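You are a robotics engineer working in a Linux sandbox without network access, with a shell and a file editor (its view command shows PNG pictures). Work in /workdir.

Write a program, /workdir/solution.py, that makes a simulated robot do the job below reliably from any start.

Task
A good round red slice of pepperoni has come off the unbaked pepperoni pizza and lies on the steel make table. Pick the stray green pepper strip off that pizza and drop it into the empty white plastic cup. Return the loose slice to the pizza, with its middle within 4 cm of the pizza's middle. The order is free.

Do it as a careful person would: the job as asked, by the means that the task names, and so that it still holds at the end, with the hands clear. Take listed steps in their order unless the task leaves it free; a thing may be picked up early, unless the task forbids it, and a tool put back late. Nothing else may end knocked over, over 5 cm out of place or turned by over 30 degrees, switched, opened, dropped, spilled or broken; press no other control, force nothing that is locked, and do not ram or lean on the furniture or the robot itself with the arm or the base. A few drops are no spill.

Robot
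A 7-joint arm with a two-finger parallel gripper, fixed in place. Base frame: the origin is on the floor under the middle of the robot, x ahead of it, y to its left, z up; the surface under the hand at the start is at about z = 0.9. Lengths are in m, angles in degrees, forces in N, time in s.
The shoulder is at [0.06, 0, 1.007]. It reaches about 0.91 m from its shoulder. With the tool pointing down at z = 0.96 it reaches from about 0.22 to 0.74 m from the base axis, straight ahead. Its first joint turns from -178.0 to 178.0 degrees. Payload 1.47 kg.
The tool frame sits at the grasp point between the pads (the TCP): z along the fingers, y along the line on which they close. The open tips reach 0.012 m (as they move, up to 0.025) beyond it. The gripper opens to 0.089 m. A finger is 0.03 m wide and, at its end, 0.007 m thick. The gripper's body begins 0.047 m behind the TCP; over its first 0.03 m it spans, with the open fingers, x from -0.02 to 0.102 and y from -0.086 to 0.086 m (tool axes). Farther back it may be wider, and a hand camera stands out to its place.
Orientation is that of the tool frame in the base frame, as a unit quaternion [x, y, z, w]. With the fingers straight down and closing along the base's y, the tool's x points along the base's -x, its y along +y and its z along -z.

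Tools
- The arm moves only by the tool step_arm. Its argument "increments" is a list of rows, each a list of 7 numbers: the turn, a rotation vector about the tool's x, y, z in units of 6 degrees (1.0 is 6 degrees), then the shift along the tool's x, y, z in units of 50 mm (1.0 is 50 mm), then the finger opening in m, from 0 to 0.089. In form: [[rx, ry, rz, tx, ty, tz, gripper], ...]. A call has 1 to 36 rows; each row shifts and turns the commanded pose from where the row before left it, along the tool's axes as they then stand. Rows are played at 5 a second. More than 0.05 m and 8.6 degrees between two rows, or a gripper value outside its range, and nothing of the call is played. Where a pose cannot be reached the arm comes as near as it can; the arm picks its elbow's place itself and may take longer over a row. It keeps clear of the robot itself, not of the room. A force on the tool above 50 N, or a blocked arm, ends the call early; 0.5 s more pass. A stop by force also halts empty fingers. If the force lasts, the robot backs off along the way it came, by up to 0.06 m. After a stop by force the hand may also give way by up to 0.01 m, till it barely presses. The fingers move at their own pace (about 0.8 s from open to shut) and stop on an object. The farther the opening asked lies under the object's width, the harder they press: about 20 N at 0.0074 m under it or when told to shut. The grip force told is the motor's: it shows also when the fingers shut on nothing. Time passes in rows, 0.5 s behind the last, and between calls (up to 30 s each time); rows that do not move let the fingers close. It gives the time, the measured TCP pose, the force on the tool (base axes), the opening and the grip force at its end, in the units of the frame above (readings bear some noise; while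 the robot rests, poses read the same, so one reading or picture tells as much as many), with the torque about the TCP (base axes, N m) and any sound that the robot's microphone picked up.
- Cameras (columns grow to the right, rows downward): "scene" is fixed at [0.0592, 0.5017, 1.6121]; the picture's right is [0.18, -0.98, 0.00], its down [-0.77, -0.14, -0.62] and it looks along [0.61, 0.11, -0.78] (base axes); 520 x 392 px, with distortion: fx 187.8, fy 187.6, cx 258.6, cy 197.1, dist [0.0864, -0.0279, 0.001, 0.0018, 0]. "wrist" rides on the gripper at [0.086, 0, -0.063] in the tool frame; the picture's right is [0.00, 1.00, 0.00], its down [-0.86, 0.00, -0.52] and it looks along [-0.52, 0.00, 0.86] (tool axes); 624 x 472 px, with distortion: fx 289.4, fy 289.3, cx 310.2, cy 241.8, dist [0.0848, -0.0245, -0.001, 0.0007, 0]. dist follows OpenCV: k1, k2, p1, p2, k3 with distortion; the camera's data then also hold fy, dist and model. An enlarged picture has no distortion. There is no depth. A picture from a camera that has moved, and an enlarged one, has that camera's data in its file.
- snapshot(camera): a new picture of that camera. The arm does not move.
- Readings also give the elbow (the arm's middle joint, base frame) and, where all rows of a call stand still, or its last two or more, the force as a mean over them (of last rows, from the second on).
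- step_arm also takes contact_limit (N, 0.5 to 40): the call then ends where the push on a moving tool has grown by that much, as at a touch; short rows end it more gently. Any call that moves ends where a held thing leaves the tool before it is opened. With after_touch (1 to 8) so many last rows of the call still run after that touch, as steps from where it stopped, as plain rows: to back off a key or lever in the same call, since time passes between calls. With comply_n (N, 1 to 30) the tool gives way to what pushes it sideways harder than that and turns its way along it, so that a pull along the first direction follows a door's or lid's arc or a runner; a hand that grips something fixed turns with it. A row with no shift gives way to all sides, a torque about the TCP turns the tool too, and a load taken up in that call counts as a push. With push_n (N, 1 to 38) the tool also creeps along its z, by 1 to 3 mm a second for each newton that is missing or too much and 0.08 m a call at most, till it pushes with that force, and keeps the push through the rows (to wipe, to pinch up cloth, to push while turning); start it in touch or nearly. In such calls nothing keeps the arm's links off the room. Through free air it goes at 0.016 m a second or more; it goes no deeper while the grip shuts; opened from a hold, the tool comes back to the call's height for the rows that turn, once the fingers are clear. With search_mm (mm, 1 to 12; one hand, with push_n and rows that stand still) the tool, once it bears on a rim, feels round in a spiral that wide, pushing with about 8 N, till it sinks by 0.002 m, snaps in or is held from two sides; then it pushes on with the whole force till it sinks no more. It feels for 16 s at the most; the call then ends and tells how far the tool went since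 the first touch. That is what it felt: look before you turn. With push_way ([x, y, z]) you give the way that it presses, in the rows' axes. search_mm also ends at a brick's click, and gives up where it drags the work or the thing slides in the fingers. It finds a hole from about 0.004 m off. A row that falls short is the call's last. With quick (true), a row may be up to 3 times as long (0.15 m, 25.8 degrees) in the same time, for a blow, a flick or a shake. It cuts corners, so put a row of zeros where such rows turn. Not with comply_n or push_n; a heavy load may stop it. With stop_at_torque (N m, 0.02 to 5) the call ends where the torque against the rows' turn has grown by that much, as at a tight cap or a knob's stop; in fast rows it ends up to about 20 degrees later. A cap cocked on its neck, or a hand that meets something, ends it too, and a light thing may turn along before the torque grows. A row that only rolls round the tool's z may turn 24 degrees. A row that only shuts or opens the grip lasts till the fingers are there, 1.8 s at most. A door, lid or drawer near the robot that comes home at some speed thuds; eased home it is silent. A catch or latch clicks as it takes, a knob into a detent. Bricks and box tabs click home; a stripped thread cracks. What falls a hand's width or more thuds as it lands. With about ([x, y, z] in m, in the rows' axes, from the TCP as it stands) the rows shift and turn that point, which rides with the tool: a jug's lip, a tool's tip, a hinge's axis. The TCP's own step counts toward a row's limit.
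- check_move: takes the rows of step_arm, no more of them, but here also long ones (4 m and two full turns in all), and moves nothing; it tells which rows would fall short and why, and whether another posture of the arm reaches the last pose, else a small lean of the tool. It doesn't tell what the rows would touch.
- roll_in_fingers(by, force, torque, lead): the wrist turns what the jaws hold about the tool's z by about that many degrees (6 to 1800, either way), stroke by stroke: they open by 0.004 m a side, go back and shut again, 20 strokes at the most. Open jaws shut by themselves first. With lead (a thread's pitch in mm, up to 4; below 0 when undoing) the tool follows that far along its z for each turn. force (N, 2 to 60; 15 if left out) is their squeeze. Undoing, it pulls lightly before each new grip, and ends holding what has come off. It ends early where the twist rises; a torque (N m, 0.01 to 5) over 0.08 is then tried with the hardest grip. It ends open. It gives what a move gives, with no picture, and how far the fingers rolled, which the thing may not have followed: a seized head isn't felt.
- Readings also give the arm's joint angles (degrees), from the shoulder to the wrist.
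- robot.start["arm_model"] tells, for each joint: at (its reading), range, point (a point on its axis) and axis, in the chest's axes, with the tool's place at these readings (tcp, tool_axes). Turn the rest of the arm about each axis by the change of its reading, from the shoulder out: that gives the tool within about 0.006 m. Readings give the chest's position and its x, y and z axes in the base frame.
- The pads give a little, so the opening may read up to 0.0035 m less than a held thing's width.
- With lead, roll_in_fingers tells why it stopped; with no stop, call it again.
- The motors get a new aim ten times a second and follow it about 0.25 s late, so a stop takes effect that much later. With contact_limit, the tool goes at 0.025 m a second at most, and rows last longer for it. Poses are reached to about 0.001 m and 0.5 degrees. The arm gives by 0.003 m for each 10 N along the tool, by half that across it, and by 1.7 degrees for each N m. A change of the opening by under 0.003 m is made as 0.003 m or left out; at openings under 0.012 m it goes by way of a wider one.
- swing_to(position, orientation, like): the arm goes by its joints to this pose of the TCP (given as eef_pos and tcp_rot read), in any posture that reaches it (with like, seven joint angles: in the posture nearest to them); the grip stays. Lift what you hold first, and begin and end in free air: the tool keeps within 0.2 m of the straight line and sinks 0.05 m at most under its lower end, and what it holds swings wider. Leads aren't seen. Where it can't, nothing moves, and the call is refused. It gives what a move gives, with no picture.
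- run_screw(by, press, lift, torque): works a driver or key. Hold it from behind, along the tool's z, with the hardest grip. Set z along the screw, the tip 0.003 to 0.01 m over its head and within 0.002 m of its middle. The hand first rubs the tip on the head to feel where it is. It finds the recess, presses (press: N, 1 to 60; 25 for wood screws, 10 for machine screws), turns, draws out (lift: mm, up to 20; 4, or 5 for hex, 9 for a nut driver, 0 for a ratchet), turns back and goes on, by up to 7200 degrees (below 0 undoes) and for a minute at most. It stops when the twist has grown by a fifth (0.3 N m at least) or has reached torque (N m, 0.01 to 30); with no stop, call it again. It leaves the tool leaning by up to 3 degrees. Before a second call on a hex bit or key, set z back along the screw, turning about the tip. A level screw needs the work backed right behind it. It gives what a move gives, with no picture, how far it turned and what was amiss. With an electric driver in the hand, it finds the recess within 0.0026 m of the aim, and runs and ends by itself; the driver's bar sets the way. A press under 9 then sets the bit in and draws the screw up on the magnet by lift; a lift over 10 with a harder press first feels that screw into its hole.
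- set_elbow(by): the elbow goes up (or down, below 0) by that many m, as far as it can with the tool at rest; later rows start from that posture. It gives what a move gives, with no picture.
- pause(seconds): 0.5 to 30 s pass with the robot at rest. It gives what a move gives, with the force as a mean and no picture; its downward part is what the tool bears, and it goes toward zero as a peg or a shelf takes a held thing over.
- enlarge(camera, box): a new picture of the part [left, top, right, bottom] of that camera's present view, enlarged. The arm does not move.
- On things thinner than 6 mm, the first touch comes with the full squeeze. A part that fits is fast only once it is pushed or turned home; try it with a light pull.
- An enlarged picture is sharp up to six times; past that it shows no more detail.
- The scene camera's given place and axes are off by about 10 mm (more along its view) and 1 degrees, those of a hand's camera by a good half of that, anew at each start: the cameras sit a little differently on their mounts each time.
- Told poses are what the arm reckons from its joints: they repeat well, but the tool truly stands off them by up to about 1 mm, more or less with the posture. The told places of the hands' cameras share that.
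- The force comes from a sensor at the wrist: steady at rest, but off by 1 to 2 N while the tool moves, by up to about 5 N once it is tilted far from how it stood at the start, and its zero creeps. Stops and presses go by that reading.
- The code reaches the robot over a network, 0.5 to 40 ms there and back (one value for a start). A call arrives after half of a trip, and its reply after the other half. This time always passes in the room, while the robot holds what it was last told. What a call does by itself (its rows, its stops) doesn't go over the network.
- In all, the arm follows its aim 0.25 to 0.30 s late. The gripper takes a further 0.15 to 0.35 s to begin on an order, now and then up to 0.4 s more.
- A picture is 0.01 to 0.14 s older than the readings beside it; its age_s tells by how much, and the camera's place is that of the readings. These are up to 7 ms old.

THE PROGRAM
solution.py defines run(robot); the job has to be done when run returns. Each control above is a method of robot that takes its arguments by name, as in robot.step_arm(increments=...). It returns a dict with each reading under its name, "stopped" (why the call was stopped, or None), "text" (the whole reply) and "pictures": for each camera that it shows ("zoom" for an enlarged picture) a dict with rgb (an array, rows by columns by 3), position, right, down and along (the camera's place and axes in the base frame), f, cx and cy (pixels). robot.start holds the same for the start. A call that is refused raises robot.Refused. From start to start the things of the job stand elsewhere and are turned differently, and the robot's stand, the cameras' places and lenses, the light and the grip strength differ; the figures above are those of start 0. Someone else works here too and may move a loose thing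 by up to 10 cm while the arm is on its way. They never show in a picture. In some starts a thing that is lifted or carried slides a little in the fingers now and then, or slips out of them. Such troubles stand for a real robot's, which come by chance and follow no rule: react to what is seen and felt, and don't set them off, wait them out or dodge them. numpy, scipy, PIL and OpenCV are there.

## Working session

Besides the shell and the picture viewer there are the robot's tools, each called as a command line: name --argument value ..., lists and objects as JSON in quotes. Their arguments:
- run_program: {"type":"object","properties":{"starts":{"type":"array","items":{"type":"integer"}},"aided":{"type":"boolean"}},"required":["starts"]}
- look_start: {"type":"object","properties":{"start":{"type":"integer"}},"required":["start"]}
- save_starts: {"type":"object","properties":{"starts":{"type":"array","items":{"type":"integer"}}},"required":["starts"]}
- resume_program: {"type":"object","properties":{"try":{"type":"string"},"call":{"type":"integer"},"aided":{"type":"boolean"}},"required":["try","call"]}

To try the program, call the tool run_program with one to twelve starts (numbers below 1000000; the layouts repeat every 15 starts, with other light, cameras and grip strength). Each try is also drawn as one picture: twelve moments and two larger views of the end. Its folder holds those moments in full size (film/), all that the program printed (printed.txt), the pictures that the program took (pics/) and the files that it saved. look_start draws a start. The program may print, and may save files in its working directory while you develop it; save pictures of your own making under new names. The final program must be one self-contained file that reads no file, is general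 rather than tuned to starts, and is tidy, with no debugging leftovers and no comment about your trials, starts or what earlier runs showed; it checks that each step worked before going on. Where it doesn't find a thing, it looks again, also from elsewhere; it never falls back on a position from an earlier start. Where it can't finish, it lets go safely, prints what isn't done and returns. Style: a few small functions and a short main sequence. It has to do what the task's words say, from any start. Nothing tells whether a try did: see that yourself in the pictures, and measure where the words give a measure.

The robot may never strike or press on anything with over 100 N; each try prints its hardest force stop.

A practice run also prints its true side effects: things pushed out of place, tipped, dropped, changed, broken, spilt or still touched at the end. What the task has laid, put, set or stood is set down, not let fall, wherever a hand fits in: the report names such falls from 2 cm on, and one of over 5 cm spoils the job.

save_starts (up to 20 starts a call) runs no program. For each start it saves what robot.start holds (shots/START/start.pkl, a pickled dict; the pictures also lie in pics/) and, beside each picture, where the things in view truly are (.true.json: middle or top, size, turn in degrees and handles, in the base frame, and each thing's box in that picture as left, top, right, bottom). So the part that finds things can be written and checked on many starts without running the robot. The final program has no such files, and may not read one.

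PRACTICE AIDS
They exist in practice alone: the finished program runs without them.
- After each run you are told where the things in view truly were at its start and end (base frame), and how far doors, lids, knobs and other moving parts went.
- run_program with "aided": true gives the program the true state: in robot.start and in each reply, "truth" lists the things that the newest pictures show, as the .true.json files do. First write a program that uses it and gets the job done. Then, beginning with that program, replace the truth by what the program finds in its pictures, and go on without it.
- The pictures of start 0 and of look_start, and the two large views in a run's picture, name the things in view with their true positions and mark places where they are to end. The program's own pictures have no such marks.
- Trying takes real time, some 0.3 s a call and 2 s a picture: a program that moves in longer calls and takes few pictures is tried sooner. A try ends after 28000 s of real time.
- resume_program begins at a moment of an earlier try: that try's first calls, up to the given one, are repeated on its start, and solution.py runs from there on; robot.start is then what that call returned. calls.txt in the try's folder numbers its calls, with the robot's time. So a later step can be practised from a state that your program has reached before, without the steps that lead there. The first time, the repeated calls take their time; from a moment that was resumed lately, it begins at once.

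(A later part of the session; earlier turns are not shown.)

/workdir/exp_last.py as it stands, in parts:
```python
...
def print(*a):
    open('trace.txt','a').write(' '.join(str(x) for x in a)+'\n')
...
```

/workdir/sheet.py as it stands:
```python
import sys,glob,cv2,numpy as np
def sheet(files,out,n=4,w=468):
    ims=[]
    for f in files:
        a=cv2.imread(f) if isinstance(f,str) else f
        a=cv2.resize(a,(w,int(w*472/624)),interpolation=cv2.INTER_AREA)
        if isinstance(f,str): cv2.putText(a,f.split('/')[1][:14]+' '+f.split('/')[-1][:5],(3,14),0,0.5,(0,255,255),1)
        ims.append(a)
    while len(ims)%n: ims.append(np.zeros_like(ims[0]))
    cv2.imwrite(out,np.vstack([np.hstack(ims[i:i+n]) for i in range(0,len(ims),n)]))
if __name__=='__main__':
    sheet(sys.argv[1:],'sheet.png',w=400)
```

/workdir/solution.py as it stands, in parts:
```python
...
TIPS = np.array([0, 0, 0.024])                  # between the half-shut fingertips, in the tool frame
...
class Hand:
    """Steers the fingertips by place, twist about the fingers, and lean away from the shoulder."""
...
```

View /workdir/sheet.png

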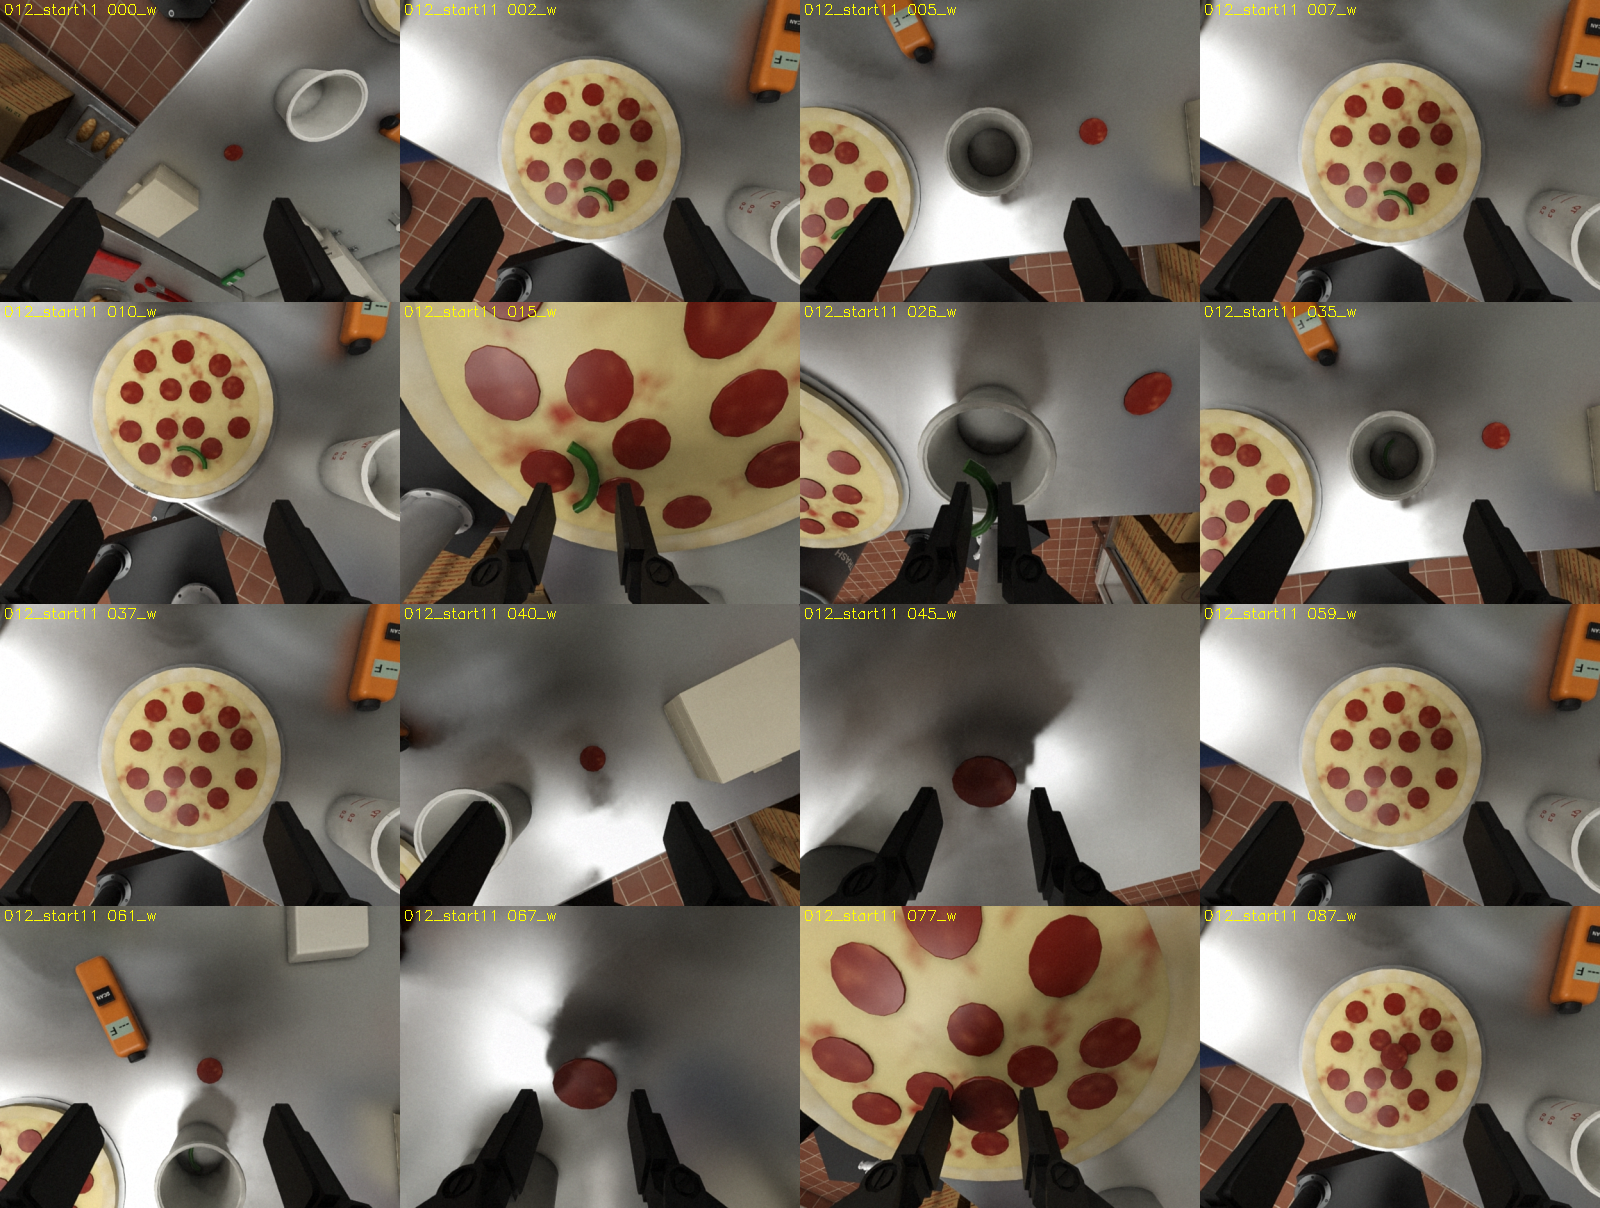

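```bash
cd /workdir && cp solution.py main.py && cat > shim.py <<'E'


def _log(*a):
    open("trace.txt", "a").write(" ".join(str(x) for x in a) + "\n")
def _r(x):
    if isinstance(x, Find): return f"{np.round(x.at,3).tolist()} s{x.score:.2f} y{x.yaw:.0f}"
    if isinstance(x, np.ndarray): return np.round(x, 3).tolist()
    if isinstance(x, (list, tuple)): return [_r(y) for y in x]
    return x
_play = Hand.play
def _p(self, rows, **k):
    s = _play(self, rows, **k); n = self.now
    tip = n["eef_pos"] + Rot.from_quat(n["tcp_rot"]).apply(TIPS)
    _log(f"  t{n['clock']:.0f} n{len(rows)}", np.round(tip, 4).tolist(), f"tw{self.twist:.0f} l{self.lean:.0f} g{n['finger_gap']*1000:.1f}/{self.gap*1000:.1f} f{n['gripper_force']} Fz{n['force'][2]}", (s or "")[:40])
    return s
Hand.play = _p
def _wrap(owner, name):
    f = owner[name] if isinstance(owner, dict) else getattr(owner, name)
    def g(*a, **k):
        r = f(*a, **k)
        _log(name, a[1] if name == "seek" else "", _r(r[2] if name == "match" else r))
        return r
    if isinstance(owner, dict): owner[name] = g
    else: setattr(owner, name, g)
for _n in ("find_pizza", "find_cup", "find_slice", "find_strip", "strip_in_cup", "seek", "straddle", "pick_strip", "plan_carry", "carry_slice"):
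    _wrap(globals(), _n)
_wrap(Toppings, "match"); _wrap(Toppings, "find_slice")
E
cat main.py shim.py > solution.py
cat > ev.py <<'E'
import sys,glob,re
for d in sorted(glob.glob(f'runs/{sys.argv[1]}_*'),key=lambda s:int(s.split('start')[1].split('_')[0])):
    t=open(d+'/trace.txt').read().split('\n')
    ic=[l.split()[-1][0] for l in t if l.startswith('strip_in_cup')]
    ps=[l.split()[-1][0] for l in t if l.startswith('pick_strip')]
    st=[l.split()[-1][0] for l in t if l.startswith('straddle')]
    print(d[5:],'pick',''.join(ps),'incup',''.join(ic),'straddle',''.join(st),'carries',sum(l.startswith('carry_slice') for l in t),'nones',sum(l.endswith('None') and l.startswith('find') for l in t),'left',sum('left the tool' in l for l in t),open(d+'/printed.txt').read().strip()[-200:])
E
```

```text
(no output)
```

run_program --starts '[20,21,22,23,24,25,26,27,28,29,30,31]'

```text
start 20: the program ran to its end; ended at 117 s after 70 calls; force stops 0; side effects: none; picture: runs/013_start20/film.png
truly, at the start (base frame, m): green pepper strip middle [0.218, 0.453, 0.916], turned -51.0 degrees; cheese cup middle [0.619, 0.282, 0.945], turned -111.0 degrees; pepperoni slice middle [0.463, 0.149, 0.901], turned 114.0 degrees; unbaked pepperoni pizza middle [0.222, 0.528, 0.909], turned 20.0 degrees
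truly, at the end (base frame, m): cheese cup middle [0.619, 0.282, 0.945], turned -111.0 degrees; pepperoni slice middle [0.221, 0.529, 0.916], turned 159.0 degrees; unbaked pepperoni pizza middle [0.221, 0.527, 0.909], turned 19.0 degrees; pizza screen middle [0.222, 0.528, 0.902], turned -45.0 degrees; infrared thermometer middle [0.531, 0.605, 0.916], turned 155.0 degrees; infrared thermometer button middle [0.54, 0.624, 0.935], slid to -0.0 (shut 0.0, open 0.002); make table right drawer middle [0.361, 0.361, 0.764], slid to 0.0 (shut 0.0, open 0.343)
truly, parts that move: make table right drawer slides from 0 (shut) to 343 (open) mm: 0 at the start, 0 to 0 on the way, 0 at the end; infrared thermometer button slides from 0 (shut) to 2 (open) mm: -0 at the start, -0 to -0 on the way, -0 at the end; takeaway wing box lid turns from 0 (shut) to 150 (open) degrees: -0 at the start, -0 to -0 on the way, -0 at the end; ticket print button slides from 0 (shut) to 2 (open) mm: -0 at the start, -0 to -0 on the way, -0 at the end; make table left drawer slides from 0 (shut) to 343 (open) mm: 0 at the start, 0 to 0 on the way, 0 at the end; pizza box lid turns from 0 (shut) to 115 (open) degrees: -0 at the start, -0 to -0 on the way, -0 at the end; ticket printer lid turns from 0 (shut) to 88 (open) degrees: -0 at the start, -0 to -0 on the way, -0 at the end

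start 21: the program ran to its end; ended at 117 s after 62 calls; force stops 0; side effects: none; picture: runs/013_start21/film.png
truly, at the start (base frame, m): green pepper strip middle [0.204, 0.402, 0.916], turned -51.0 degrees; cheese cup middle [0.696, 0.294, 0.945], turned 83.0 degrees; pepperoni slice middle [0.53, 0.182, 0.901], turned 17.0 degrees; unbaked pepperoni pizza middle [0.208, 0.477, 0.909], turned 20.0 degrees; pizza screen middle [0.208, 0.477, 0.902], turned -45.0 degrees
truly, at the end (base frame, m): cheese cup middle [0.696, 0.294, 0.945], turned 83.0 degrees; pepperoni slice middle [0.209, 0.479, 0.916], turned 58.0 degrees; unbaked pepperoni pizza middle [0.207, 0.476, 0.909], turned 19.0 degrees; pizza screen middle [0.208, 0.477, 0.902], turned -45.0 degrees; infrared thermometer middle [0.517, 0.555, 0.916], turned 155.0 degrees; infrared thermometer button middle [0.526, 0.574, 0.935], slid to -0.0 (shut 0.0, open 0.002)
truly, parts that move: make table right drawer slides from 0 (shut) to 343 (open) mm: 0 at the start, 0 to 0 on the way, 0 at the end; infrared thermometer button slides from 0 (shut) to 2 (open) mm: -0 at the start, -0 to -0 on the way, -0 at the end; takeaway wing box lid turns from 0 (shut) to 150 (open) degrees: -0 at the start, -0 to -0 on the way, -0 at the end; ticket print button slides from 0 (shut) to 2 (open) mm: -0 at the start, -0 to -0 on the way, -0 at the end; ticket printer lid turns from 0 (shut) to 88 (open) degrees: -0 at the start, -0 to -0 on the way, -0 at the end; probe thermometer button slides from 0 (shut) to 2 (open) mm: -0 at the start, -0 to -0 on the way, -0 at the end

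start 22: the program ran to its end; ended at 88 s after 51 calls; force stops 0; side effects: none; picture: runs/013_start22/film.png
truly, at the start (base frame, m): green pepper strip middle [0.321, 0.421, 0.916], turned -51.0 degrees; cheese cup middle [0.51, 0.146, 0.945], turned -138.0 degrees; pepperoni slice middle [0.582, 0.271, 0.901], turned 12.0 degrees; unbaked pepperoni pizza middle [0.325, 0.496, 0.909], turned 20.0 degrees; pizza screen middle [0.325, 0.496, 0.902], turned -45.0 degrees
truly, at the end (base frame, m): cheese cup middle [0.51, 0.146, 0.945], turned -138.0 degrees; pepperoni slice middle [0.324, 0.491, 0.915], turned 48.0 degrees; unbaked pepperoni pizza middle [0.323, 0.495, 0.909], turned 19.0 degrees; pizza screen middle [0.325, 0.496, 0.902], turned -45.0 degrees; infrared thermometer middle [0.634, 0.573, 0.916], turned 155.0 degrees
truly, parts that move: make table right drawer slides from 0 (shut) to 343 (open) mm: 0 at the start, 0 to 0 on the way, 0 at the end; infrared thermometer button slides from 0 (shut) to 2 (open) mm: -0 at the start, -0 to -0 on the way, -0 at the end; takeaway wing box lid turns from 0 (shut) to 150 (open) degrees: -0 at the start, -0 to -0 on the way, -0 at the end

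start 23: the program ran to its end; ended at 90 s after 51 calls; force stops 0; side effects: none; picture: runs/013_start23/film.png
truly, at the start (base frame, m): green pepper strip middle [0.257, 0.344, 0.916], turned -51.0 degrees; cheese cup middle [0.675, 0.222, 0.945], turned -18.0 degrees; pepperoni slice middle [0.496, 0.085, 0.901], turned 110.0 degrees; unbaked pepperoni pizza middle [0.261, 0.418, 0.909], turned 20.0 degrees; pizza screen middle [0.261, 0.418, 0.902], turned -45.0 degrees
truly, at the end (base frame, m): cheese cup middle [0.675, 0.222, 0.945], turned -18.0 degrees; pepperoni slice middle [0.261, 0.419, 0.916], turned 162.0 degrees; unbaked pepperoni pizza middle [0.26, 0.417, 0.909], turned 19.0 degrees; pizza screen middle [0.261, 0.418, 0.902], turned -45.0 degrees; infrared thermometer middle [0.57, 0.496, 0.916], turned 155.0 degrees; infrared thermometer button middle [0.579, 0.515, 0.935], slid to -0.0 (shut 0.0, open 0.002)
truly, parts that move: make table right drawer slides from 0 (shut) to 343 (open) mm: 0 at the start, 0 to 0 on the way, 0 at the end; infrared thermometer button slides from 0 (shut) to 2 (open) mm: -0 at the start, -0 to -0 on the way, -0 at the end; takeaway wing box lid turns from 0 (shut) to 150 (open) degrees: -0 at the start, -0 to -0 on the way, -0 at the end; ticket print button slides from 0 (shut) to 2 (open) mm: -0 at the start, -0 to -0 on the way, -0 at the end; probe thermometer button slides from 0 (shut) to 2 (open) mm: -0 at the start, -0 to -0 on the way, -0 at the end

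start 24: the program ran to its end; ended at 91 s after 51 calls; force stops 0; side effects: none; picture: runs/013_start24/film.png
truly, at the start (base frame, m): green pepper strip middle [0.288, 0.384, 0.916], turned -51.0 degrees; cheese cup middle [0.644, 0.213, 0.945], turned -98.0 degrees; pepperoni slice middle [0.478, 0.06, 0.901], turned 65.0 degrees; unbaked pepperoni pizza middle [0.291, 0.458, 0.909], turned 20.0 degrees
truly, at the end (base frame, m): cheese cup middle [0.644, 0.213, 0.945], turned -98.0 degrees; pepperoni slice middle [0.296, 0.46, 0.916], turned 121.0 degrees; unbaked pepperoni pizza middle [0.291, 0.458, 0.909], turned 20.0 degrees; pizza screen middle [0.291, 0.458, 0.902], turned -45.0 degrees; make table right drawer middle [0.326, 0.397, 0.764], slid to 0.0 (shut 0.0, open 0.343); infrared thermometer middle [0.6, 0.536, 0.916], turned 155.0 degrees; infrared thermometer button middle [0.609, 0.555, 0.935], slid to -0.0 (shut 0.0, open 0.002)
truly, parts that move: make table right drawer slides from 0 (shut) to 343 (open) mm: 0 at the start, 0 to 0 on the way, 0 at the end; infrared thermometer button slides from 0 (shut) to 2 (open) mm: -0 at the start, -0 to -0 on the way, -0 at the end; takeaway wing box lid turns from 0 (shut) to 150 (open) degrees: -0 at the start, -0 to -0 on the way, -0 at the end; ticket printer lid turns from 0 (shut) to 88 (open) degrees: -0 at the start, -0 to -0 on the way, -0 at the end

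start 25: the program ran to its end; ended at 91 s after 51 calls; force stops 0; side effects: none; picture: runs/013_start25/film.png
truly, at the start (base frame, m): green pepper strip middle [0.323, 0.419, 0.916], turned -51.0 degrees; cheese cup middle [0.746, 0.304, 0.945], turned 8.0 degrees; pepperoni slice middle [0.571, 0.183, 0.901], turned 106.0 degrees; unbaked pepperoni pizza middle [0.326, 0.494, 0.909], turned 20.0 degrees; pizza screen middle [0.326, 0.494, 0.902], turned -45.0 degrees
truly, at the end (base frame, m): cheese cup middle [0.746, 0.304, 0.945], turned 8.0 degrees; pepperoni slice middle [0.329, 0.495, 0.916], turned 148.0 degrees; unbaked pepperoni pizza middle [0.326, 0.493, 0.909], turned 19.0 degrees; pizza screen middle [0.326, 0.494, 0.902], turned -45.0 degrees; infrared thermometer middle [0.636, 0.572, 0.916], turned 155.0 degrees; infrared thermometer button middle [0.645, 0.591, 0.935], slid to -0.0 (shut 0.0, open 0.002)
truly, parts that move: make table right drawer slides from 0 (shut) to 343 (open) mm: 0 at the start, 0 to 0 on the way, 0 at the end; infrared thermometer button slides from 0 (shut) to 2 (open) mm: -0 at the start, -0 to -0 on the way, -0 at the end; takeaway wing box lid turns from 0 (shut) to 150 (open) degrees: -0 at the start, -0 to -0 on the way, -0 at the end; ticket print button slides from 0 (shut) to 2 (open) mm: -0 at the start, -0 to -0 on the way, -0 at the end

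start 26: the program ran to its end; ended at 85 s after 52 calls; force stops 0; side effects: none; picture: runs/013_start26/film.png
truly, at the start (base frame, m): green pepper strip middle [0.167, 0.365, 0.916], turned -51.0 degrees; cheese cup middle [0.396, 0.273, 0.945], turned -152.0 degrees; pepperoni slice middle [0.525, 0.165, 0.901], turned -160.0 degrees; unbaked pepperoni pizza middle [0.17, 0.439, 0.909], turned 20.0 degrees; pizza screen middle [0.17, 0.439, 0.902], turned -45.0 degrees
truly, at the end (base frame, m): cheese cup middle [0.396, 0.273, 0.945], turned -152.0 degrees; pepperoni slice middle [0.173, 0.439, 0.916], turned -102.0 degrees; unbaked pepperoni pizza middle [0.169, 0.438, 0.909], turned 19.0 degrees; pizza screen middle [0.17, 0.439, 0.902], turned -45.0 degrees; make table right drawer middle [0.29, 0.361, 0.764], slid to 0.0 (shut 0.0, open 0.343); infrared thermometer middle [0.48, 0.517, 0.916], turned 155.0 degrees; infrared thermometer button middle [0.488, 0.536, 0.935], slid to -0.0 (shut 0.0, open 0.002)
truly, parts that move: make table right drawer slides from 0 (shut) to 343 (open) mm: 0 at the start, 0 to 0 on the way, 0 at the end; infrared thermometer button slides from 0 (shut) to 2 (open) mm: -0 at the start, -0 to -0 on the way, -0 at the end; takeaway wing box lid turns from 0 (shut) to 150 (open) degrees: -0 at the start, -0 to -0 on the way, -0 at the end; pizza box lid turns from 0 (shut) to 115 (open) degrees: -0 at the start, -0 to -0 on the way, -0 at the end; make table left drawer slides from 0 (shut) to 343 (open) mm: 0 at the start, 0 to 0 on the way, 0 at the end

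start 27: the program ran to its end; ended at 93 s after 51 calls; force stops 0; side effects: none; picture: runs/013_start27/film.png
truly, at the start (base frame, m): green pepper strip middle [0.224, 0.377, 0.916], turned -51.0 degrees; cheese cup middle [0.54, 0.125, 0.945], turned -133.0 degrees; pepperoni slice middle [0.461, 0.247, 0.901], turned 127.0 degrees; unbaked pepperoni pizza middle [0.228, 0.451, 0.909], turned 20.0 degrees; pizza screen middle [0.228, 0.451, 0.902], turned -45.0 degrees
truly, at the end (base frame, m): cheese cup middle [0.54, 0.125, 0.945], turned -133.0 degrees; pepperoni slice middle [0.23, 0.451, 0.916], turned 164.0 degrees; unbaked pepperoni pizza middle [0.227, 0.45, 0.909], turned 20.0 degrees; pizza screen middle [0.228, 0.451, 0.902], turned -45.0 degrees; infrared thermometer middle [0.537, 0.529, 0.916], turned 155.0 degrees; infrared thermometer button middle [0.546, 0.548, 0.935], slid to -0.0 (shut 0.0, open 0.002)
truly, parts that move: make table right drawer slides from 0 (shut) to 343 (open) mm: 0 at the start, 0 to 0 on the way, 0 at the end; infrared thermometer button slides from 0 (shut) to 2 (open) mm: -0 at the start, -0 to -0 on the way, -0 at the end; takeaway wing box lid turns from 0 (shut) to 150 (open) degrees: -0 at the start, -0 to -0 on the way, -0 at the end

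start 28: the program ran to its end; ended at 85 s after 51 calls; force stops 0; side effects: none; picture: runs/013_start28/film.png
truly, at the start (base frame, m): green pepper strip middle [0.157, 0.515, 0.916], turned -51.0 degrees; cheese cup middle [0.496, 0.482, 0.945], turned 25.0 degrees; pepperoni slice middle [0.323, 0.247, 0.901], turned -28.0 degrees; unbaked pepperoni pizza middle [0.16, 0.589, 0.909], turned 20.0 degrees
truly, at the end (base frame, m): cheese cup middle [0.496, 0.482, 0.945], turned 25.0 degrees; pepperoni slice middle [0.16, 0.586, 0.916], turned 9.0 degrees; unbaked pepperoni pizza middle [0.159, 0.588, 0.909], turned 19.0 degrees; pizza screen middle [0.16, 0.589, 0.902], turned -45.0 degrees; make table right drawer middle [0.29, 0.432, 0.764], slid to 0.0 (shut 0.0, open 0.343); infrared thermometer middle [0.47, 0.667, 0.916], turned 155.0 degrees; infrared thermometer button middle [0.478, 0.686, 0.935], slid to -0.0 (shut 0.0, open 0.002)
truly, parts that move: infrared thermometer button slides from 0 (shut) to 2 (open) mm: -0 at the start, -0 to -0 on the way, -0 at the end; make table right drawer slides from 0 (shut) to 343 (open) mm: 0 at the start, 0 to 0 on the way, 0 at the end; ticket print button slides from 0 (shut) to 2 (open) mm: -0 at the start, -0 to -0 on the way, -0 at the end; make table left drawer slides from 0 (shut) to 343 (open) mm: 0 at the start, 0 to 0 on the way, 0 at the end; takeaway wing box lid turns from 0 (shut) to 150 (open) degrees: -0 at the start, -0 to -0 on the way, -0 at the end

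start 29: the program ran to its end; ended at 92 s after 51 calls; force stops 0; side effects: none; picture: runs/013_start29/film.png
truly, at the start (base frame, m): green pepper strip middle [0.261, 0.459, 0.916], turned -51.0 degrees; cheese cup middle [0.582, 0.185, 0.945], turned 78.0 degrees; pepperoni slice middle [0.396, 0.163, 0.901], turned -81.0 degrees; unbaked pepperoni pizza middle [0.264, 0.533, 0.909], turned 20.0 degrees
truly, at the end (base frame, m): cheese cup middle [0.582, 0.185, 0.945], turned 78.0 degrees; pepperoni slice middle [0.261, 0.53, 0.916], turned -39.0 degrees; unbaked pepperoni pizza middle [0.262, 0.531, 0.909], turned 19.0 degrees; pizza screen middle [0.264, 0.533, 0.902], turned -45.0 degrees; infrared thermometer middle [0.574, 0.611, 0.916], turned 155.0 degrees; infrared thermometer button middle [0.582, 0.63, 0.935], slid to -0.0 (shut 0.0, open 0.002)
truly, parts that move: make table right drawer slides from 0 (shut) to 343 (open) mm: 0 at the start, 0 to 0 on the way, 0 at the end; infrared thermometer button slides from 0 (shut) to 2 (open) mm: -0 at the start, -0 to -0 on the way, -0 at the end; takeaway wing box lid turns from 0 (shut) to 150 (open) degrees: -0 at the start, -0 to -0 on the way, -0 at the end

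start 30: the program ran to its end; ended at 282 s after 150 calls; force stops 0; side effects: none; picture: runs/013_start30/film.png
truly, at the start (base frame, m): green pepper strip middle [0.301, 0.428, 0.916], turned -51.0 degrees; cheese cup middle [0.653, 0.349, 0.945], turned 40.0 degrees; pepperoni slice middle [0.488, 0.194, 0.901], turned 86.0 degrees; unbaked pepperoni pizza middle [0.305, 0.503, 0.909], turned 20.0 degrees; pizza screen middle [0.305, 0.503, 0.902], turned -45.0 degrees
truly, at the end (base frame, m): cheese cup middle [0.653, 0.349, 0.945], turned 40.0 degrees; pepperoni slice middle [0.383, 0.367, 0.908], turned 105.0 degrees; unbaked pepperoni pizza middle [0.303, 0.502, 0.909], turned 19.0 degrees; pizza screen middle [0.305, 0.503, 0.902], turned -45.0 degrees; make table right drawer middle [0.361, 0.361, 0.764], slid to 0.0 (shut 0.0, open 0.343); infrared thermometer middle [0.614, 0.581, 0.916], turned 155.0 degrees; infrared thermometer button middle [0.623, 0.6, 0.935], slid to -0.0 (shut 0.0, open 0.002)
truly, parts that move: make table right drawer slides from 0 (shut) to 343 (open) mm: 0 at the start, 0 to 0 on the way, 0 at the end; infrared thermometer button slides from 0 (shut) to 2 (open) mm: -0 at the start, -0 to -0 on the way, -0 at the end; ticket print button slides from 0 (shut) to 2 (open) mm: -0 at the start, -0 to -0 on the way, -0 at the end; takeaway wing box lid turns from 0 (shut) to 150 (open) degrees: -0 at the start, -0 to -0 on the way, -0 at the end; ticket printer lid turns from 0 (shut) to 88 (open) degrees: -0 at the start, -0 to -0 on the way, -0 at the end
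Not done: the slice is not in the middle of the pizza (the slice could not be kept in the fingers).

start 31: the program ran to its end; ended at 89 s after 51 calls; force stops 0; side effects: none; picture: runs/013_start31/film.png
truly, at the start (base frame, m): green pepper strip middle [0.355, 0.387, 0.916], turned -51.0 degrees; cheese cup middle [0.686, 0.263, 0.945], turned 14.0 degrees; pepperoni slice middle [0.568, 0.316, 0.901], turned 143.0 degrees; unbaked pepperoni pizza middle [0.358, 0.462, 0.909], turned 20.0 degrees
truly, at the end (base frame, m): cheese cup middle [0.686, 0.263, 0.945], turned 14.0 degrees; pepperoni slice middle [0.359, 0.46, 0.916], turned 168.0 degrees; unbaked pepperoni pizza middle [0.358, 0.461, 0.909], turned 20.0 degrees; pizza screen middle [0.358, 0.462, 0.902], turned -45.0 degrees; infrared thermometer middle [0.668, 0.54, 0.916], turned 155.0 degrees; infrared thermometer button middle [0.676, 0.559, 0.935], slid to -0.0 (shut 0.0, open 0.002)
truly, parts that move: make table right drawer slides from 0 (shut) to 343 (open) mm: 0 at the start, 0 to 0 on the way, 0 at the end; infrared thermometer button slides from 0 (shut) to 2 (open) mm: -0 at the start, -0 to -0 on the way, -0 at the end; takeaway wing box lid turns from 0 (shut) to 150 (open) degrees: -0 at the start, -0 to -0 on the way, -0 at the end; ticket print button slides from 0 (shut) to 2 (open) mm: -0 at the start, -0 to -0 on the way, -0 at the end; ticket printer lid turns from 0 (shut) to 88 (open) degrees: -0 at the start, -0 to -0 on the way, -0 at the end
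```

```bash
cd /workdir && python3 ev.py 013; awk '/strip_in_cup/{f=1} f' runs/013_start30/trace.txt | cut -c1-170 | sed -n 1,90p; ls runs/013_start30/pics/*wrist.png | wc -l; python3 sheet.py $(ls runs/013_start30/pics/*wrist.png | sed -n 9,24p)
```

```text
013_start20 pick TT incup FT straddle TTT carries 1 nones 1 left 0 
013_start21 pick T incup T straddle TTT carries 2 nones 2 left 0 
013_start22 pick T incup T straddle TT carries 1 nones 1 left 0 
013_start23 pick T incup T straddle TT carries 1 nones 2 left 0 
013_start24 pick T incup T straddle TT carries 1 nones 1 left 0 
013_start25 pick T incup T straddle TT carries 1 nones 1 left 0 
013_start26 pick T incup T straddle TT carries 1 nones 1 left 0 
013_start27 pick T incup T straddle TT carries 1 nones 1 left 0 
013_start28 pick T incup T straddle TT carries 1 nones 2 left 0 
013_start29 pick T incup T straddle TT carries 1 nones 1 left 0 
013_start30 pick T incup T straddle TTFFFFFFFFFFFFF carries 1 nones 14 left 0 Not done: the slice is not in the middle of the pizza (the slice could not be kept in the fingers).
013_start31 pick T incup T straddle TT carries 1 nones 1 left 0 
strip_in_cup  True
  t48 n11 [0.2918, 0.4741, 1.0996] tw0 l31 g88.9/89.0 f0.1 Fz-0.2 
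find_pizza  [0.303, 0.5, 0.915] s0.94 y0
seek pizza [0.303, 0.5, 0.915] s0.94 y0
match  [0.303, 0.5, 0.915]
find_slice  None
find_slice  [0.499, 0.185, 0.9] s1.00 y0
find_slice  [0.488, 0.198, 0.9] s1.00 y0
  t52 n10 [0.4708, 0.1752, 1.1014] tw0 l31 g88.9/89.0 f0.0 Fz-0.3 
find_slice  [0.485, 0.193, 0.9] s0.94 y0
seek loose slice [0.485, 0.193, 0.9] s0.94 y0
plan_carry  [[[0.485, 0.193, 0.927], [0.303, 0.5, 0.927]], -100]
  t57 n18 [0.4851, 0.1939, 1.031] tw-100 l0 g88.9/89.0 f0.1 Fz-0.1 
  t58 n1 [0.4851, 0.1938, 1.0311] tw-100 l0 g51.9/52.0 f0.0 Fz0.1 
  t63 n4 [0.4855, 0.1936, 0.9214] tw-100 l0 g51.9/52.0 f0.1 Fz-0.2 
find_slice  [0.487, 0.194, 0.9] s0.90 y0
  t64 n1 [0.4865, 0.1941, 0.9213] tw-100 l0 g51.9/52.0 f0.1 Fz-0.1 
  t65 n1 [0.4867, 0.1941, 0.9046] tw-100 l0 g51.9/52.0 f0.1 Fz-0.3 
  t69 n21 [0.4866, 0.1942, 0.8981] tw-100 l0 g51.9/52.0 f0.6 Fz0.6 stopped in row 20: the force on the tool
straddle  True
  t71 n1 [0.4866, 0.1939, 0.8994] tw-100 l0 g41.3/40.0 f2.6 Fz2.7 
  t72 n6 [0.4869, 0.194, 0.9269] tw-100 l0 g41.0/40.0 f0.7 Fz-0.2 
  t75 n18 [0.3597, 0.4074, 0.9264] tw-100 l-0 g40.2/40.0 f0.0 Fz-0.2 stopped in row 13: the held thing left t
carry_slice  None
  t77 n1 [0.3595, 0.4073, 0.9262] tw-100 l-0 g56.2/56.0 f0.0 Fz-0.2 
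  t78 n3 [0.3601, 0.4068, 1.0301] tw-100 l0 g56.2/56.0 f0.0 Fz0.1 
  t82 n16 [0.2905, 0.4726, 1.1001] tw0 l31 g56.2/56.0 f0.1 Fz0.0 
  t83 n1 [0.2906, 0.4728, 1.1003] tw0 l31 g88.9/89.0 f0.1 Fz-0.1 
find_pizza  [0.305, 0.497, 0.915] s0.94 y0
seek pizza [0.305, 0.497, 0.915] s0.94 y0
match  [0.303, 0.5, 0.915]
find_slice  [0.38, 0.37, 0.915] s0.61 y0
plan_carry  [[[0.38, 0.37, 0.927], [0.305, 0.497, 0.927]], -70]
  t87 n11 [0.3802, 0.3694, 1.0293] tw-70 l0 g88.9/89.0 f0.0 Fz-0.3 
  t88 n1 [0.3799, 0.3694, 1.0294] tw-70 l0 g51.9/52.0 f0.1 Fz0.1 
  t92 n3 [0.3795, 0.3699, 0.9343] tw-70 l0 g51.9/52.0 f0.1 Fz0.2 
match  [0.307, 0.496, 0.915]
find_slice  None
straddle  False
  t94 n3 [0.3797, 0.3697, 1.029] tw-70 l0 g51.9/52.0 f0.2 Fz-0.6 
  t97 n11 [0.2921, 0.4698, 1.0997] tw0 l31 g51.9/52.0 f0.0 Fz0.0 
  t98 n1 [0.292, 0.4699, 1.0997] tw0 l31 g88.9/89.0 f0.0 Fz-0.2 
find_pizza  [0.305, 0.497, 0.915] s0.94 y0
seek pizza [0.305, 0.497, 0.915] s0.94 y0
match  [0.304, 0.5, 0.915]
find_slice  [0.38, 0.37, 0.915] s0.67 y0
plan_carry  [[[0.38, 0.37, 0.927], [0.305, 0.497, 0.927]], -70]
  t102 n11 [0.3797, 0.3688, 1.0294] tw-70 l0 g88.9/89.0 f0.1 Fz-0.1 
  t103 n1 [0.3797, 0.3688, 1.0294] tw-70 l0 g51.9/52.0 f0.0 Fz0.0 
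  t108 n3 [0.3796, 0.3695, 0.9348] tw-70 l0 g51.9/52.0 f0.0 Fz0.1 
match  [0.307, 0.497, 0.915]
find_slice  None
straddle  False
  t110 n3 [0.3792, 0.3693, 1.0298] tw-70 l0 g51.9/52.0 f0.0 Fz-0.5 
  t112 n11 [0.2928, 0.469, 1.1007] tw0 l31 g51.9/52.0 f0.1 Fz-0.3 
  t114 n1 [0.2926, 0.4691, 1.0996] tw0 l31 g88.9/89.0 f0.1 Fz0.2 
find_pizza  [0.305, 0.497, 0.915] s0.93 y0
seek pizza [0.305, 0.497, 0.915] s0.93 y0
match  [0.303, 0.5, 0.915]
find_slice  [0.38, 0.37, 0.915] s0.66 y0
plan_carry  [[[0.38, 0.37, 0.927], [0.305, 0.497, 0.927]], -70]
  t117 n11 [0.3795, 0.3686, 1.0297] tw-70 l0 g88.9/89.0 f0.0 Fz0.2 
  t119 n1 [0.3797, 0.3687, 1.0298] tw-70 l0 g51.9/52.0 f0.0 Fz0.2 
  t123 n3 [0.3797, 0.3695, 0.9347] tw-70 l0 g51.9/52.0 f0.0 Fz0.1 
match  [0.307, 0.497, 0.915]
find_slice  None
straddle  False
  t125 n3 [0.3798, 0.3688, 1.029] tw-70 l0 g51.9/52.0 f0.1 Fz-0.5 
  t128 n11 [0.2925, 0.4695, 1.1] tw0 l31 g51.9/52.0 f0.0 Fz0.1 
  t129 n1 [0.2919, 0.469, 1.1003] tw0 l31 g88.9/89.0 f0.0 Fz-0.1 
find_pizza  [0.306, 0.497, 0.915] s0.94 y0
seek pizza [0.306, 0.497, 0.915] s0.94 y0
match  [0.304, 0.5, 0.915]
find_slice  [0.38, 0.37, 0.915] s0.66 y0
plan_carry  [[[0.38, 0.37, 0.927], [0.306, 0.497, 0.927]], -70]
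  t133 n11 [0.3805, 0.3687, 1.0302] tw-70 l0 g88.9/89.0 f0.0 Fz0.0 
  t134 n1 [0.3798, 0.3697, 1.03] tw-70 l0 g51.9/52.0 f0.1 Fz0.2 
  t138 n3 [0.3797, 0.37, 0.9347] tw-70 l0 g51.9/52.0 f0.1 Fz0.2 
match  [0.308, 0.497, 0.915]
find_slice  None
straddle  False
  t140 n3 [0.3802, 0.3692, 1.0295] tw-70 l0 g51.9/52.0 f0.1 Fz-0.4 
  t143 n11 [0.2927, 0.4691, 1.1004] tw0 l31 g51.9/52.0 f0.2 Fz0.1 
  t144 n1 [0.2926, 0.4692, 1.1003] tw0 l31 g88.9/89.0 f0.1 Fz-0.1 
find_pizza  [0.305, 0.496, 0.915] s0.93 y0
seek pizza [0.305, 0.496, 0.915] s0.93 y0
match  [0.303, 0.499, 0.915]
find_slice  [0.38, 0.37, 0.915] s0.67 y0
plan_carry  [[[0.38, 0.37, 0.927], [0.305, 0.496, 0.927]], -70]
  t148 n11 [0.3795, 0.3692, 1.0296] tw-70 l0 g88.9/89.0 f0.1 Fz-0.1 
37
```

View /workdir/sheet.png

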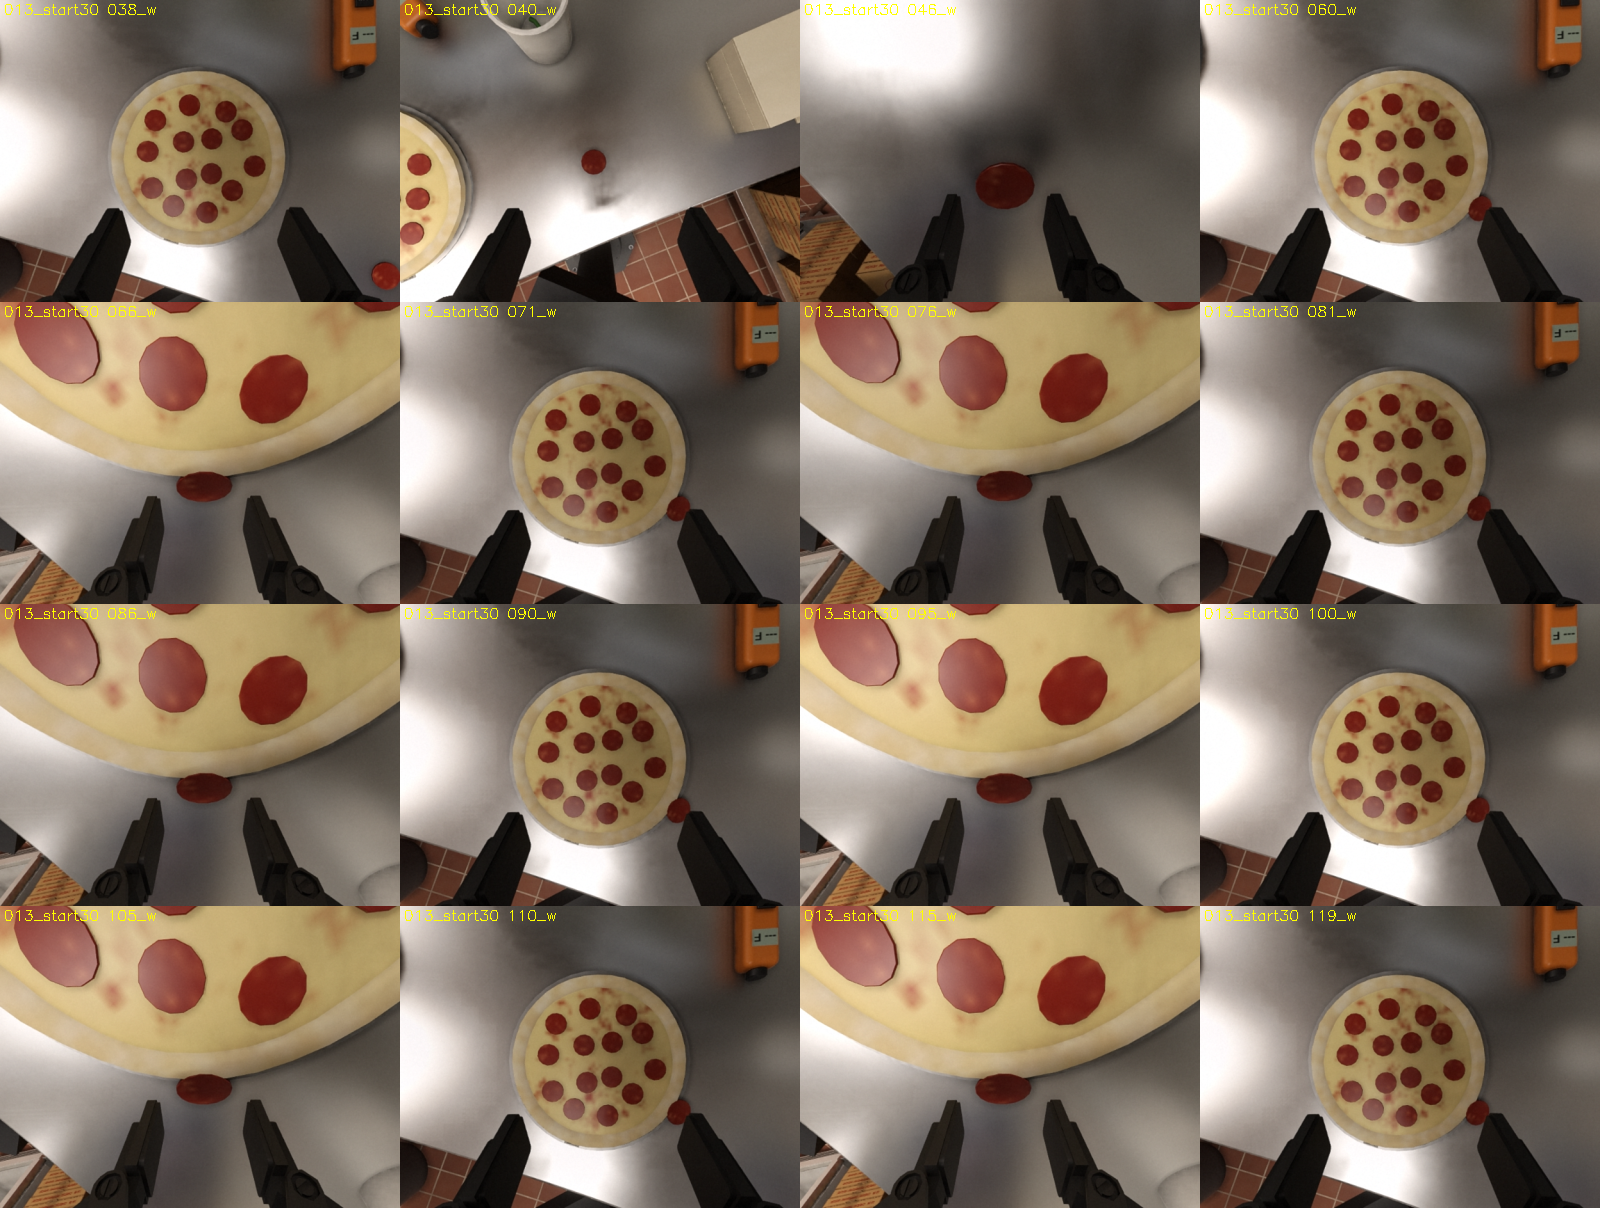

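```bash
cd /workdir && awk '/pick_strip/{f=1} f' runs/013_start20/trace.txt | cut -c1-130 | sed -n 1,34p; echo; awk '/plan_carry/{f=1} f' runs/013_start21/trace.txt | cut -c1-130 | sed -n 7,20p; grep -h "f[0-9.]* Fz" runs/013_*/trace.txt | grep "/40.0" | awk '{print $9}' | sort | uniq -c | tr '\n' ' '
```

```text
pick_strip  True
  t32 n3 [0.2174, 0.4513, 1.0292] tw-58 l0 g16.4/13.3 f7.4 Fz-0.4 
  t35 n18 [0.533, 0.3209, 1.0296] tw-13 l1 g12.7/13.3 f0.1 Fz0.0 stopped in row 15: the held thing left t
  t37 n6 [0.5951, 0.2695, 1.1002] tw0 l31 g12.7/13.3 f0.1 Fz0.4 
  t39 n1 [0.5951, 0.2694, 1.1002] tw0 l31 g88.7/89.0 f0.0 Fz0.2 
find_cup  [0.621, 0.284, 0.99] s0.86 y0
seek cup [0.621, 0.284, 0.99] s0.86 y0
strip_in_cup  False
  t40 n3 [0.5077, 0.3038, 1.1] tw0 l31 g88.7/89.0 f0.1 Fz0.3 
find_strip  [0.49, 0.345, 0.9] s1.00 y69
  t41 n2 [0.4657, 0.3264, 1.0998] tw0 l31 g88.7/89.0 f0.1 Fz0.2 
find_strip  [0.487, 0.346, 0.9] s1.00 y69
seek pepper strip [0.487, 0.346, 0.9] s1.00 y69
  t44 n8 [0.4861, 0.3456, 1.0305] tw-30 l0 g88.7/89.0 f0.0 Fz0.2 
  t45 n1 [0.4862, 0.3456, 1.0301] tw-30 l0 g35.7/36.0 f0.1 Fz0.1 
  t50 n4 [0.4866, 0.3457, 0.9202] tw-30 l0 g35.7/36.0 f0.1 Fz0.2 
find_strip  [0.486, 0.344, 0.9] s1.00 y68
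  t51 n1 [0.4869, 0.3437, 0.92] tw-30 l0 g35.7/36.0 f0.1 Fz0.1 
  t52 n1 [0.4862, 0.3437, 0.9039] tw-30 l0 g35.7/36.0 f0.0 Fz0.3 
  t54 n21 [0.4865, 0.344, 0.9006] tw-30 l-0 g35.7/36.0 f0.1 Fz0.5 stopped in row 10: the force on the tool
straddle  True
  t55 n1 [0.4863, 0.3439, 0.9013] tw-30 l-0 g35.7/36.0 f0.1 Fz0.2 
  t57 n1 [0.4866, 0.3443, 0.9017] tw-30 l-0 g16.4/13.3 f8.0 Fz0.2 
  t58 n3 [0.4864, 0.3441, 0.9218] tw-30 l-0 g16.4/13.3 f7.2 Fz0.1 
pick_strip  True
  t60 n4 [0.4865, 0.3438, 1.0295] tw-30 l0 g16.4/13.3 f7.6 Fz-0.2 
  t62 n7 [0.6218, 0.2835, 1.0295] tw0 l2 g16.4/13.3 f7.6 Fz0.3 
find_cup  [0.619, 0.277, 0.99] s0.60 y0
  t63 n1 [0.62, 0.2772, 1.0303] tw0 l1 g16.4/13.3 f7.3 Fz-0.2 
  t66 n3 [0.6197, 0.2773, 0.9512] tw0 l1 g16.4/13.3 f7.1 Fz0.2 
  t68 n1 [0.6197, 0.2773, 0.9513] tw0 l1 g24.8/25.0 f0.0 Fz0.2 
  t69 n3 [0.6197, 0.277, 1.0301] tw0 l1 g24.8/25.0 f0.1 Fz0.3 
  t71 n6 [0.595, 0.2697, 1.099] tw0 l31 g24.8/25.0 f0.1 Fz-0.1 
  t72 n1 [0.5954, 0.2695, 1.0995] tw0 l31 g88.7/89.0 f0.0 Fz0.1 

  t62 n1 [0.5288, 0.1814, 0.9038] tw-120 l0 g51.8/52.0 f0.1 Fz-0.1 
  t64 n21 [0.5289, 0.1817, 0.8984] tw-120 l0 g51.8/52.0 f0.0 Fz0.3 stopped in row 13: the force on the tool
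straddle  True
  t66 n1 [0.5291, 0.1817, 0.9] tw-120 l0 g41.3/40.0 f2.3 Fz3.5 
  t68 n6 [0.5289, 0.1821, 0.9272] tw-120 l0 g39.7/40.0 f0.1 Fz-0.2 stopped in row 6: the held thing left th
carry_slice  None
  t69 n1 [0.5289, 0.182, 0.9272] tw-120 l0 g55.7/56.0 f0.2 Fz-0.3 
  t70 n3 [0.5282, 0.1821, 1.03] tw-120 l0 g55.7/56.0 f0.0 Fz-0.5 
  t73 n13 [0.1997, 0.4497, 1.1006] tw0 l31 g55.7/56.0 f0.0 Fz-0.2 
  t75 n1 [0.1992, 0.4495, 1.1] tw0 l31 g89.0/89.0 f0.1 Fz-0.4 
find_pizza  [0.208, 0.478, 0.915] s0.85 y0
seek pizza [0.208, 0.478, 0.915] s0.85 y0
match  [0.208, 0.478, 0.915]
find_slice  None
      1 f0.0       1 f0.1       1 f0.2       2 f0.6       1 f0.7       3 f0.8       1 f0.9       6 f1.0       4 f1.1       7 f1.2      10 f1.3       5 f1.4       4 f1.5       7 f1.6       3 f1.7       2 f1.8       2 f1.9       1 f2.0       2 f2.1       3 f2.3       3 f2.4       2 f2.6       1 f2.9 
```

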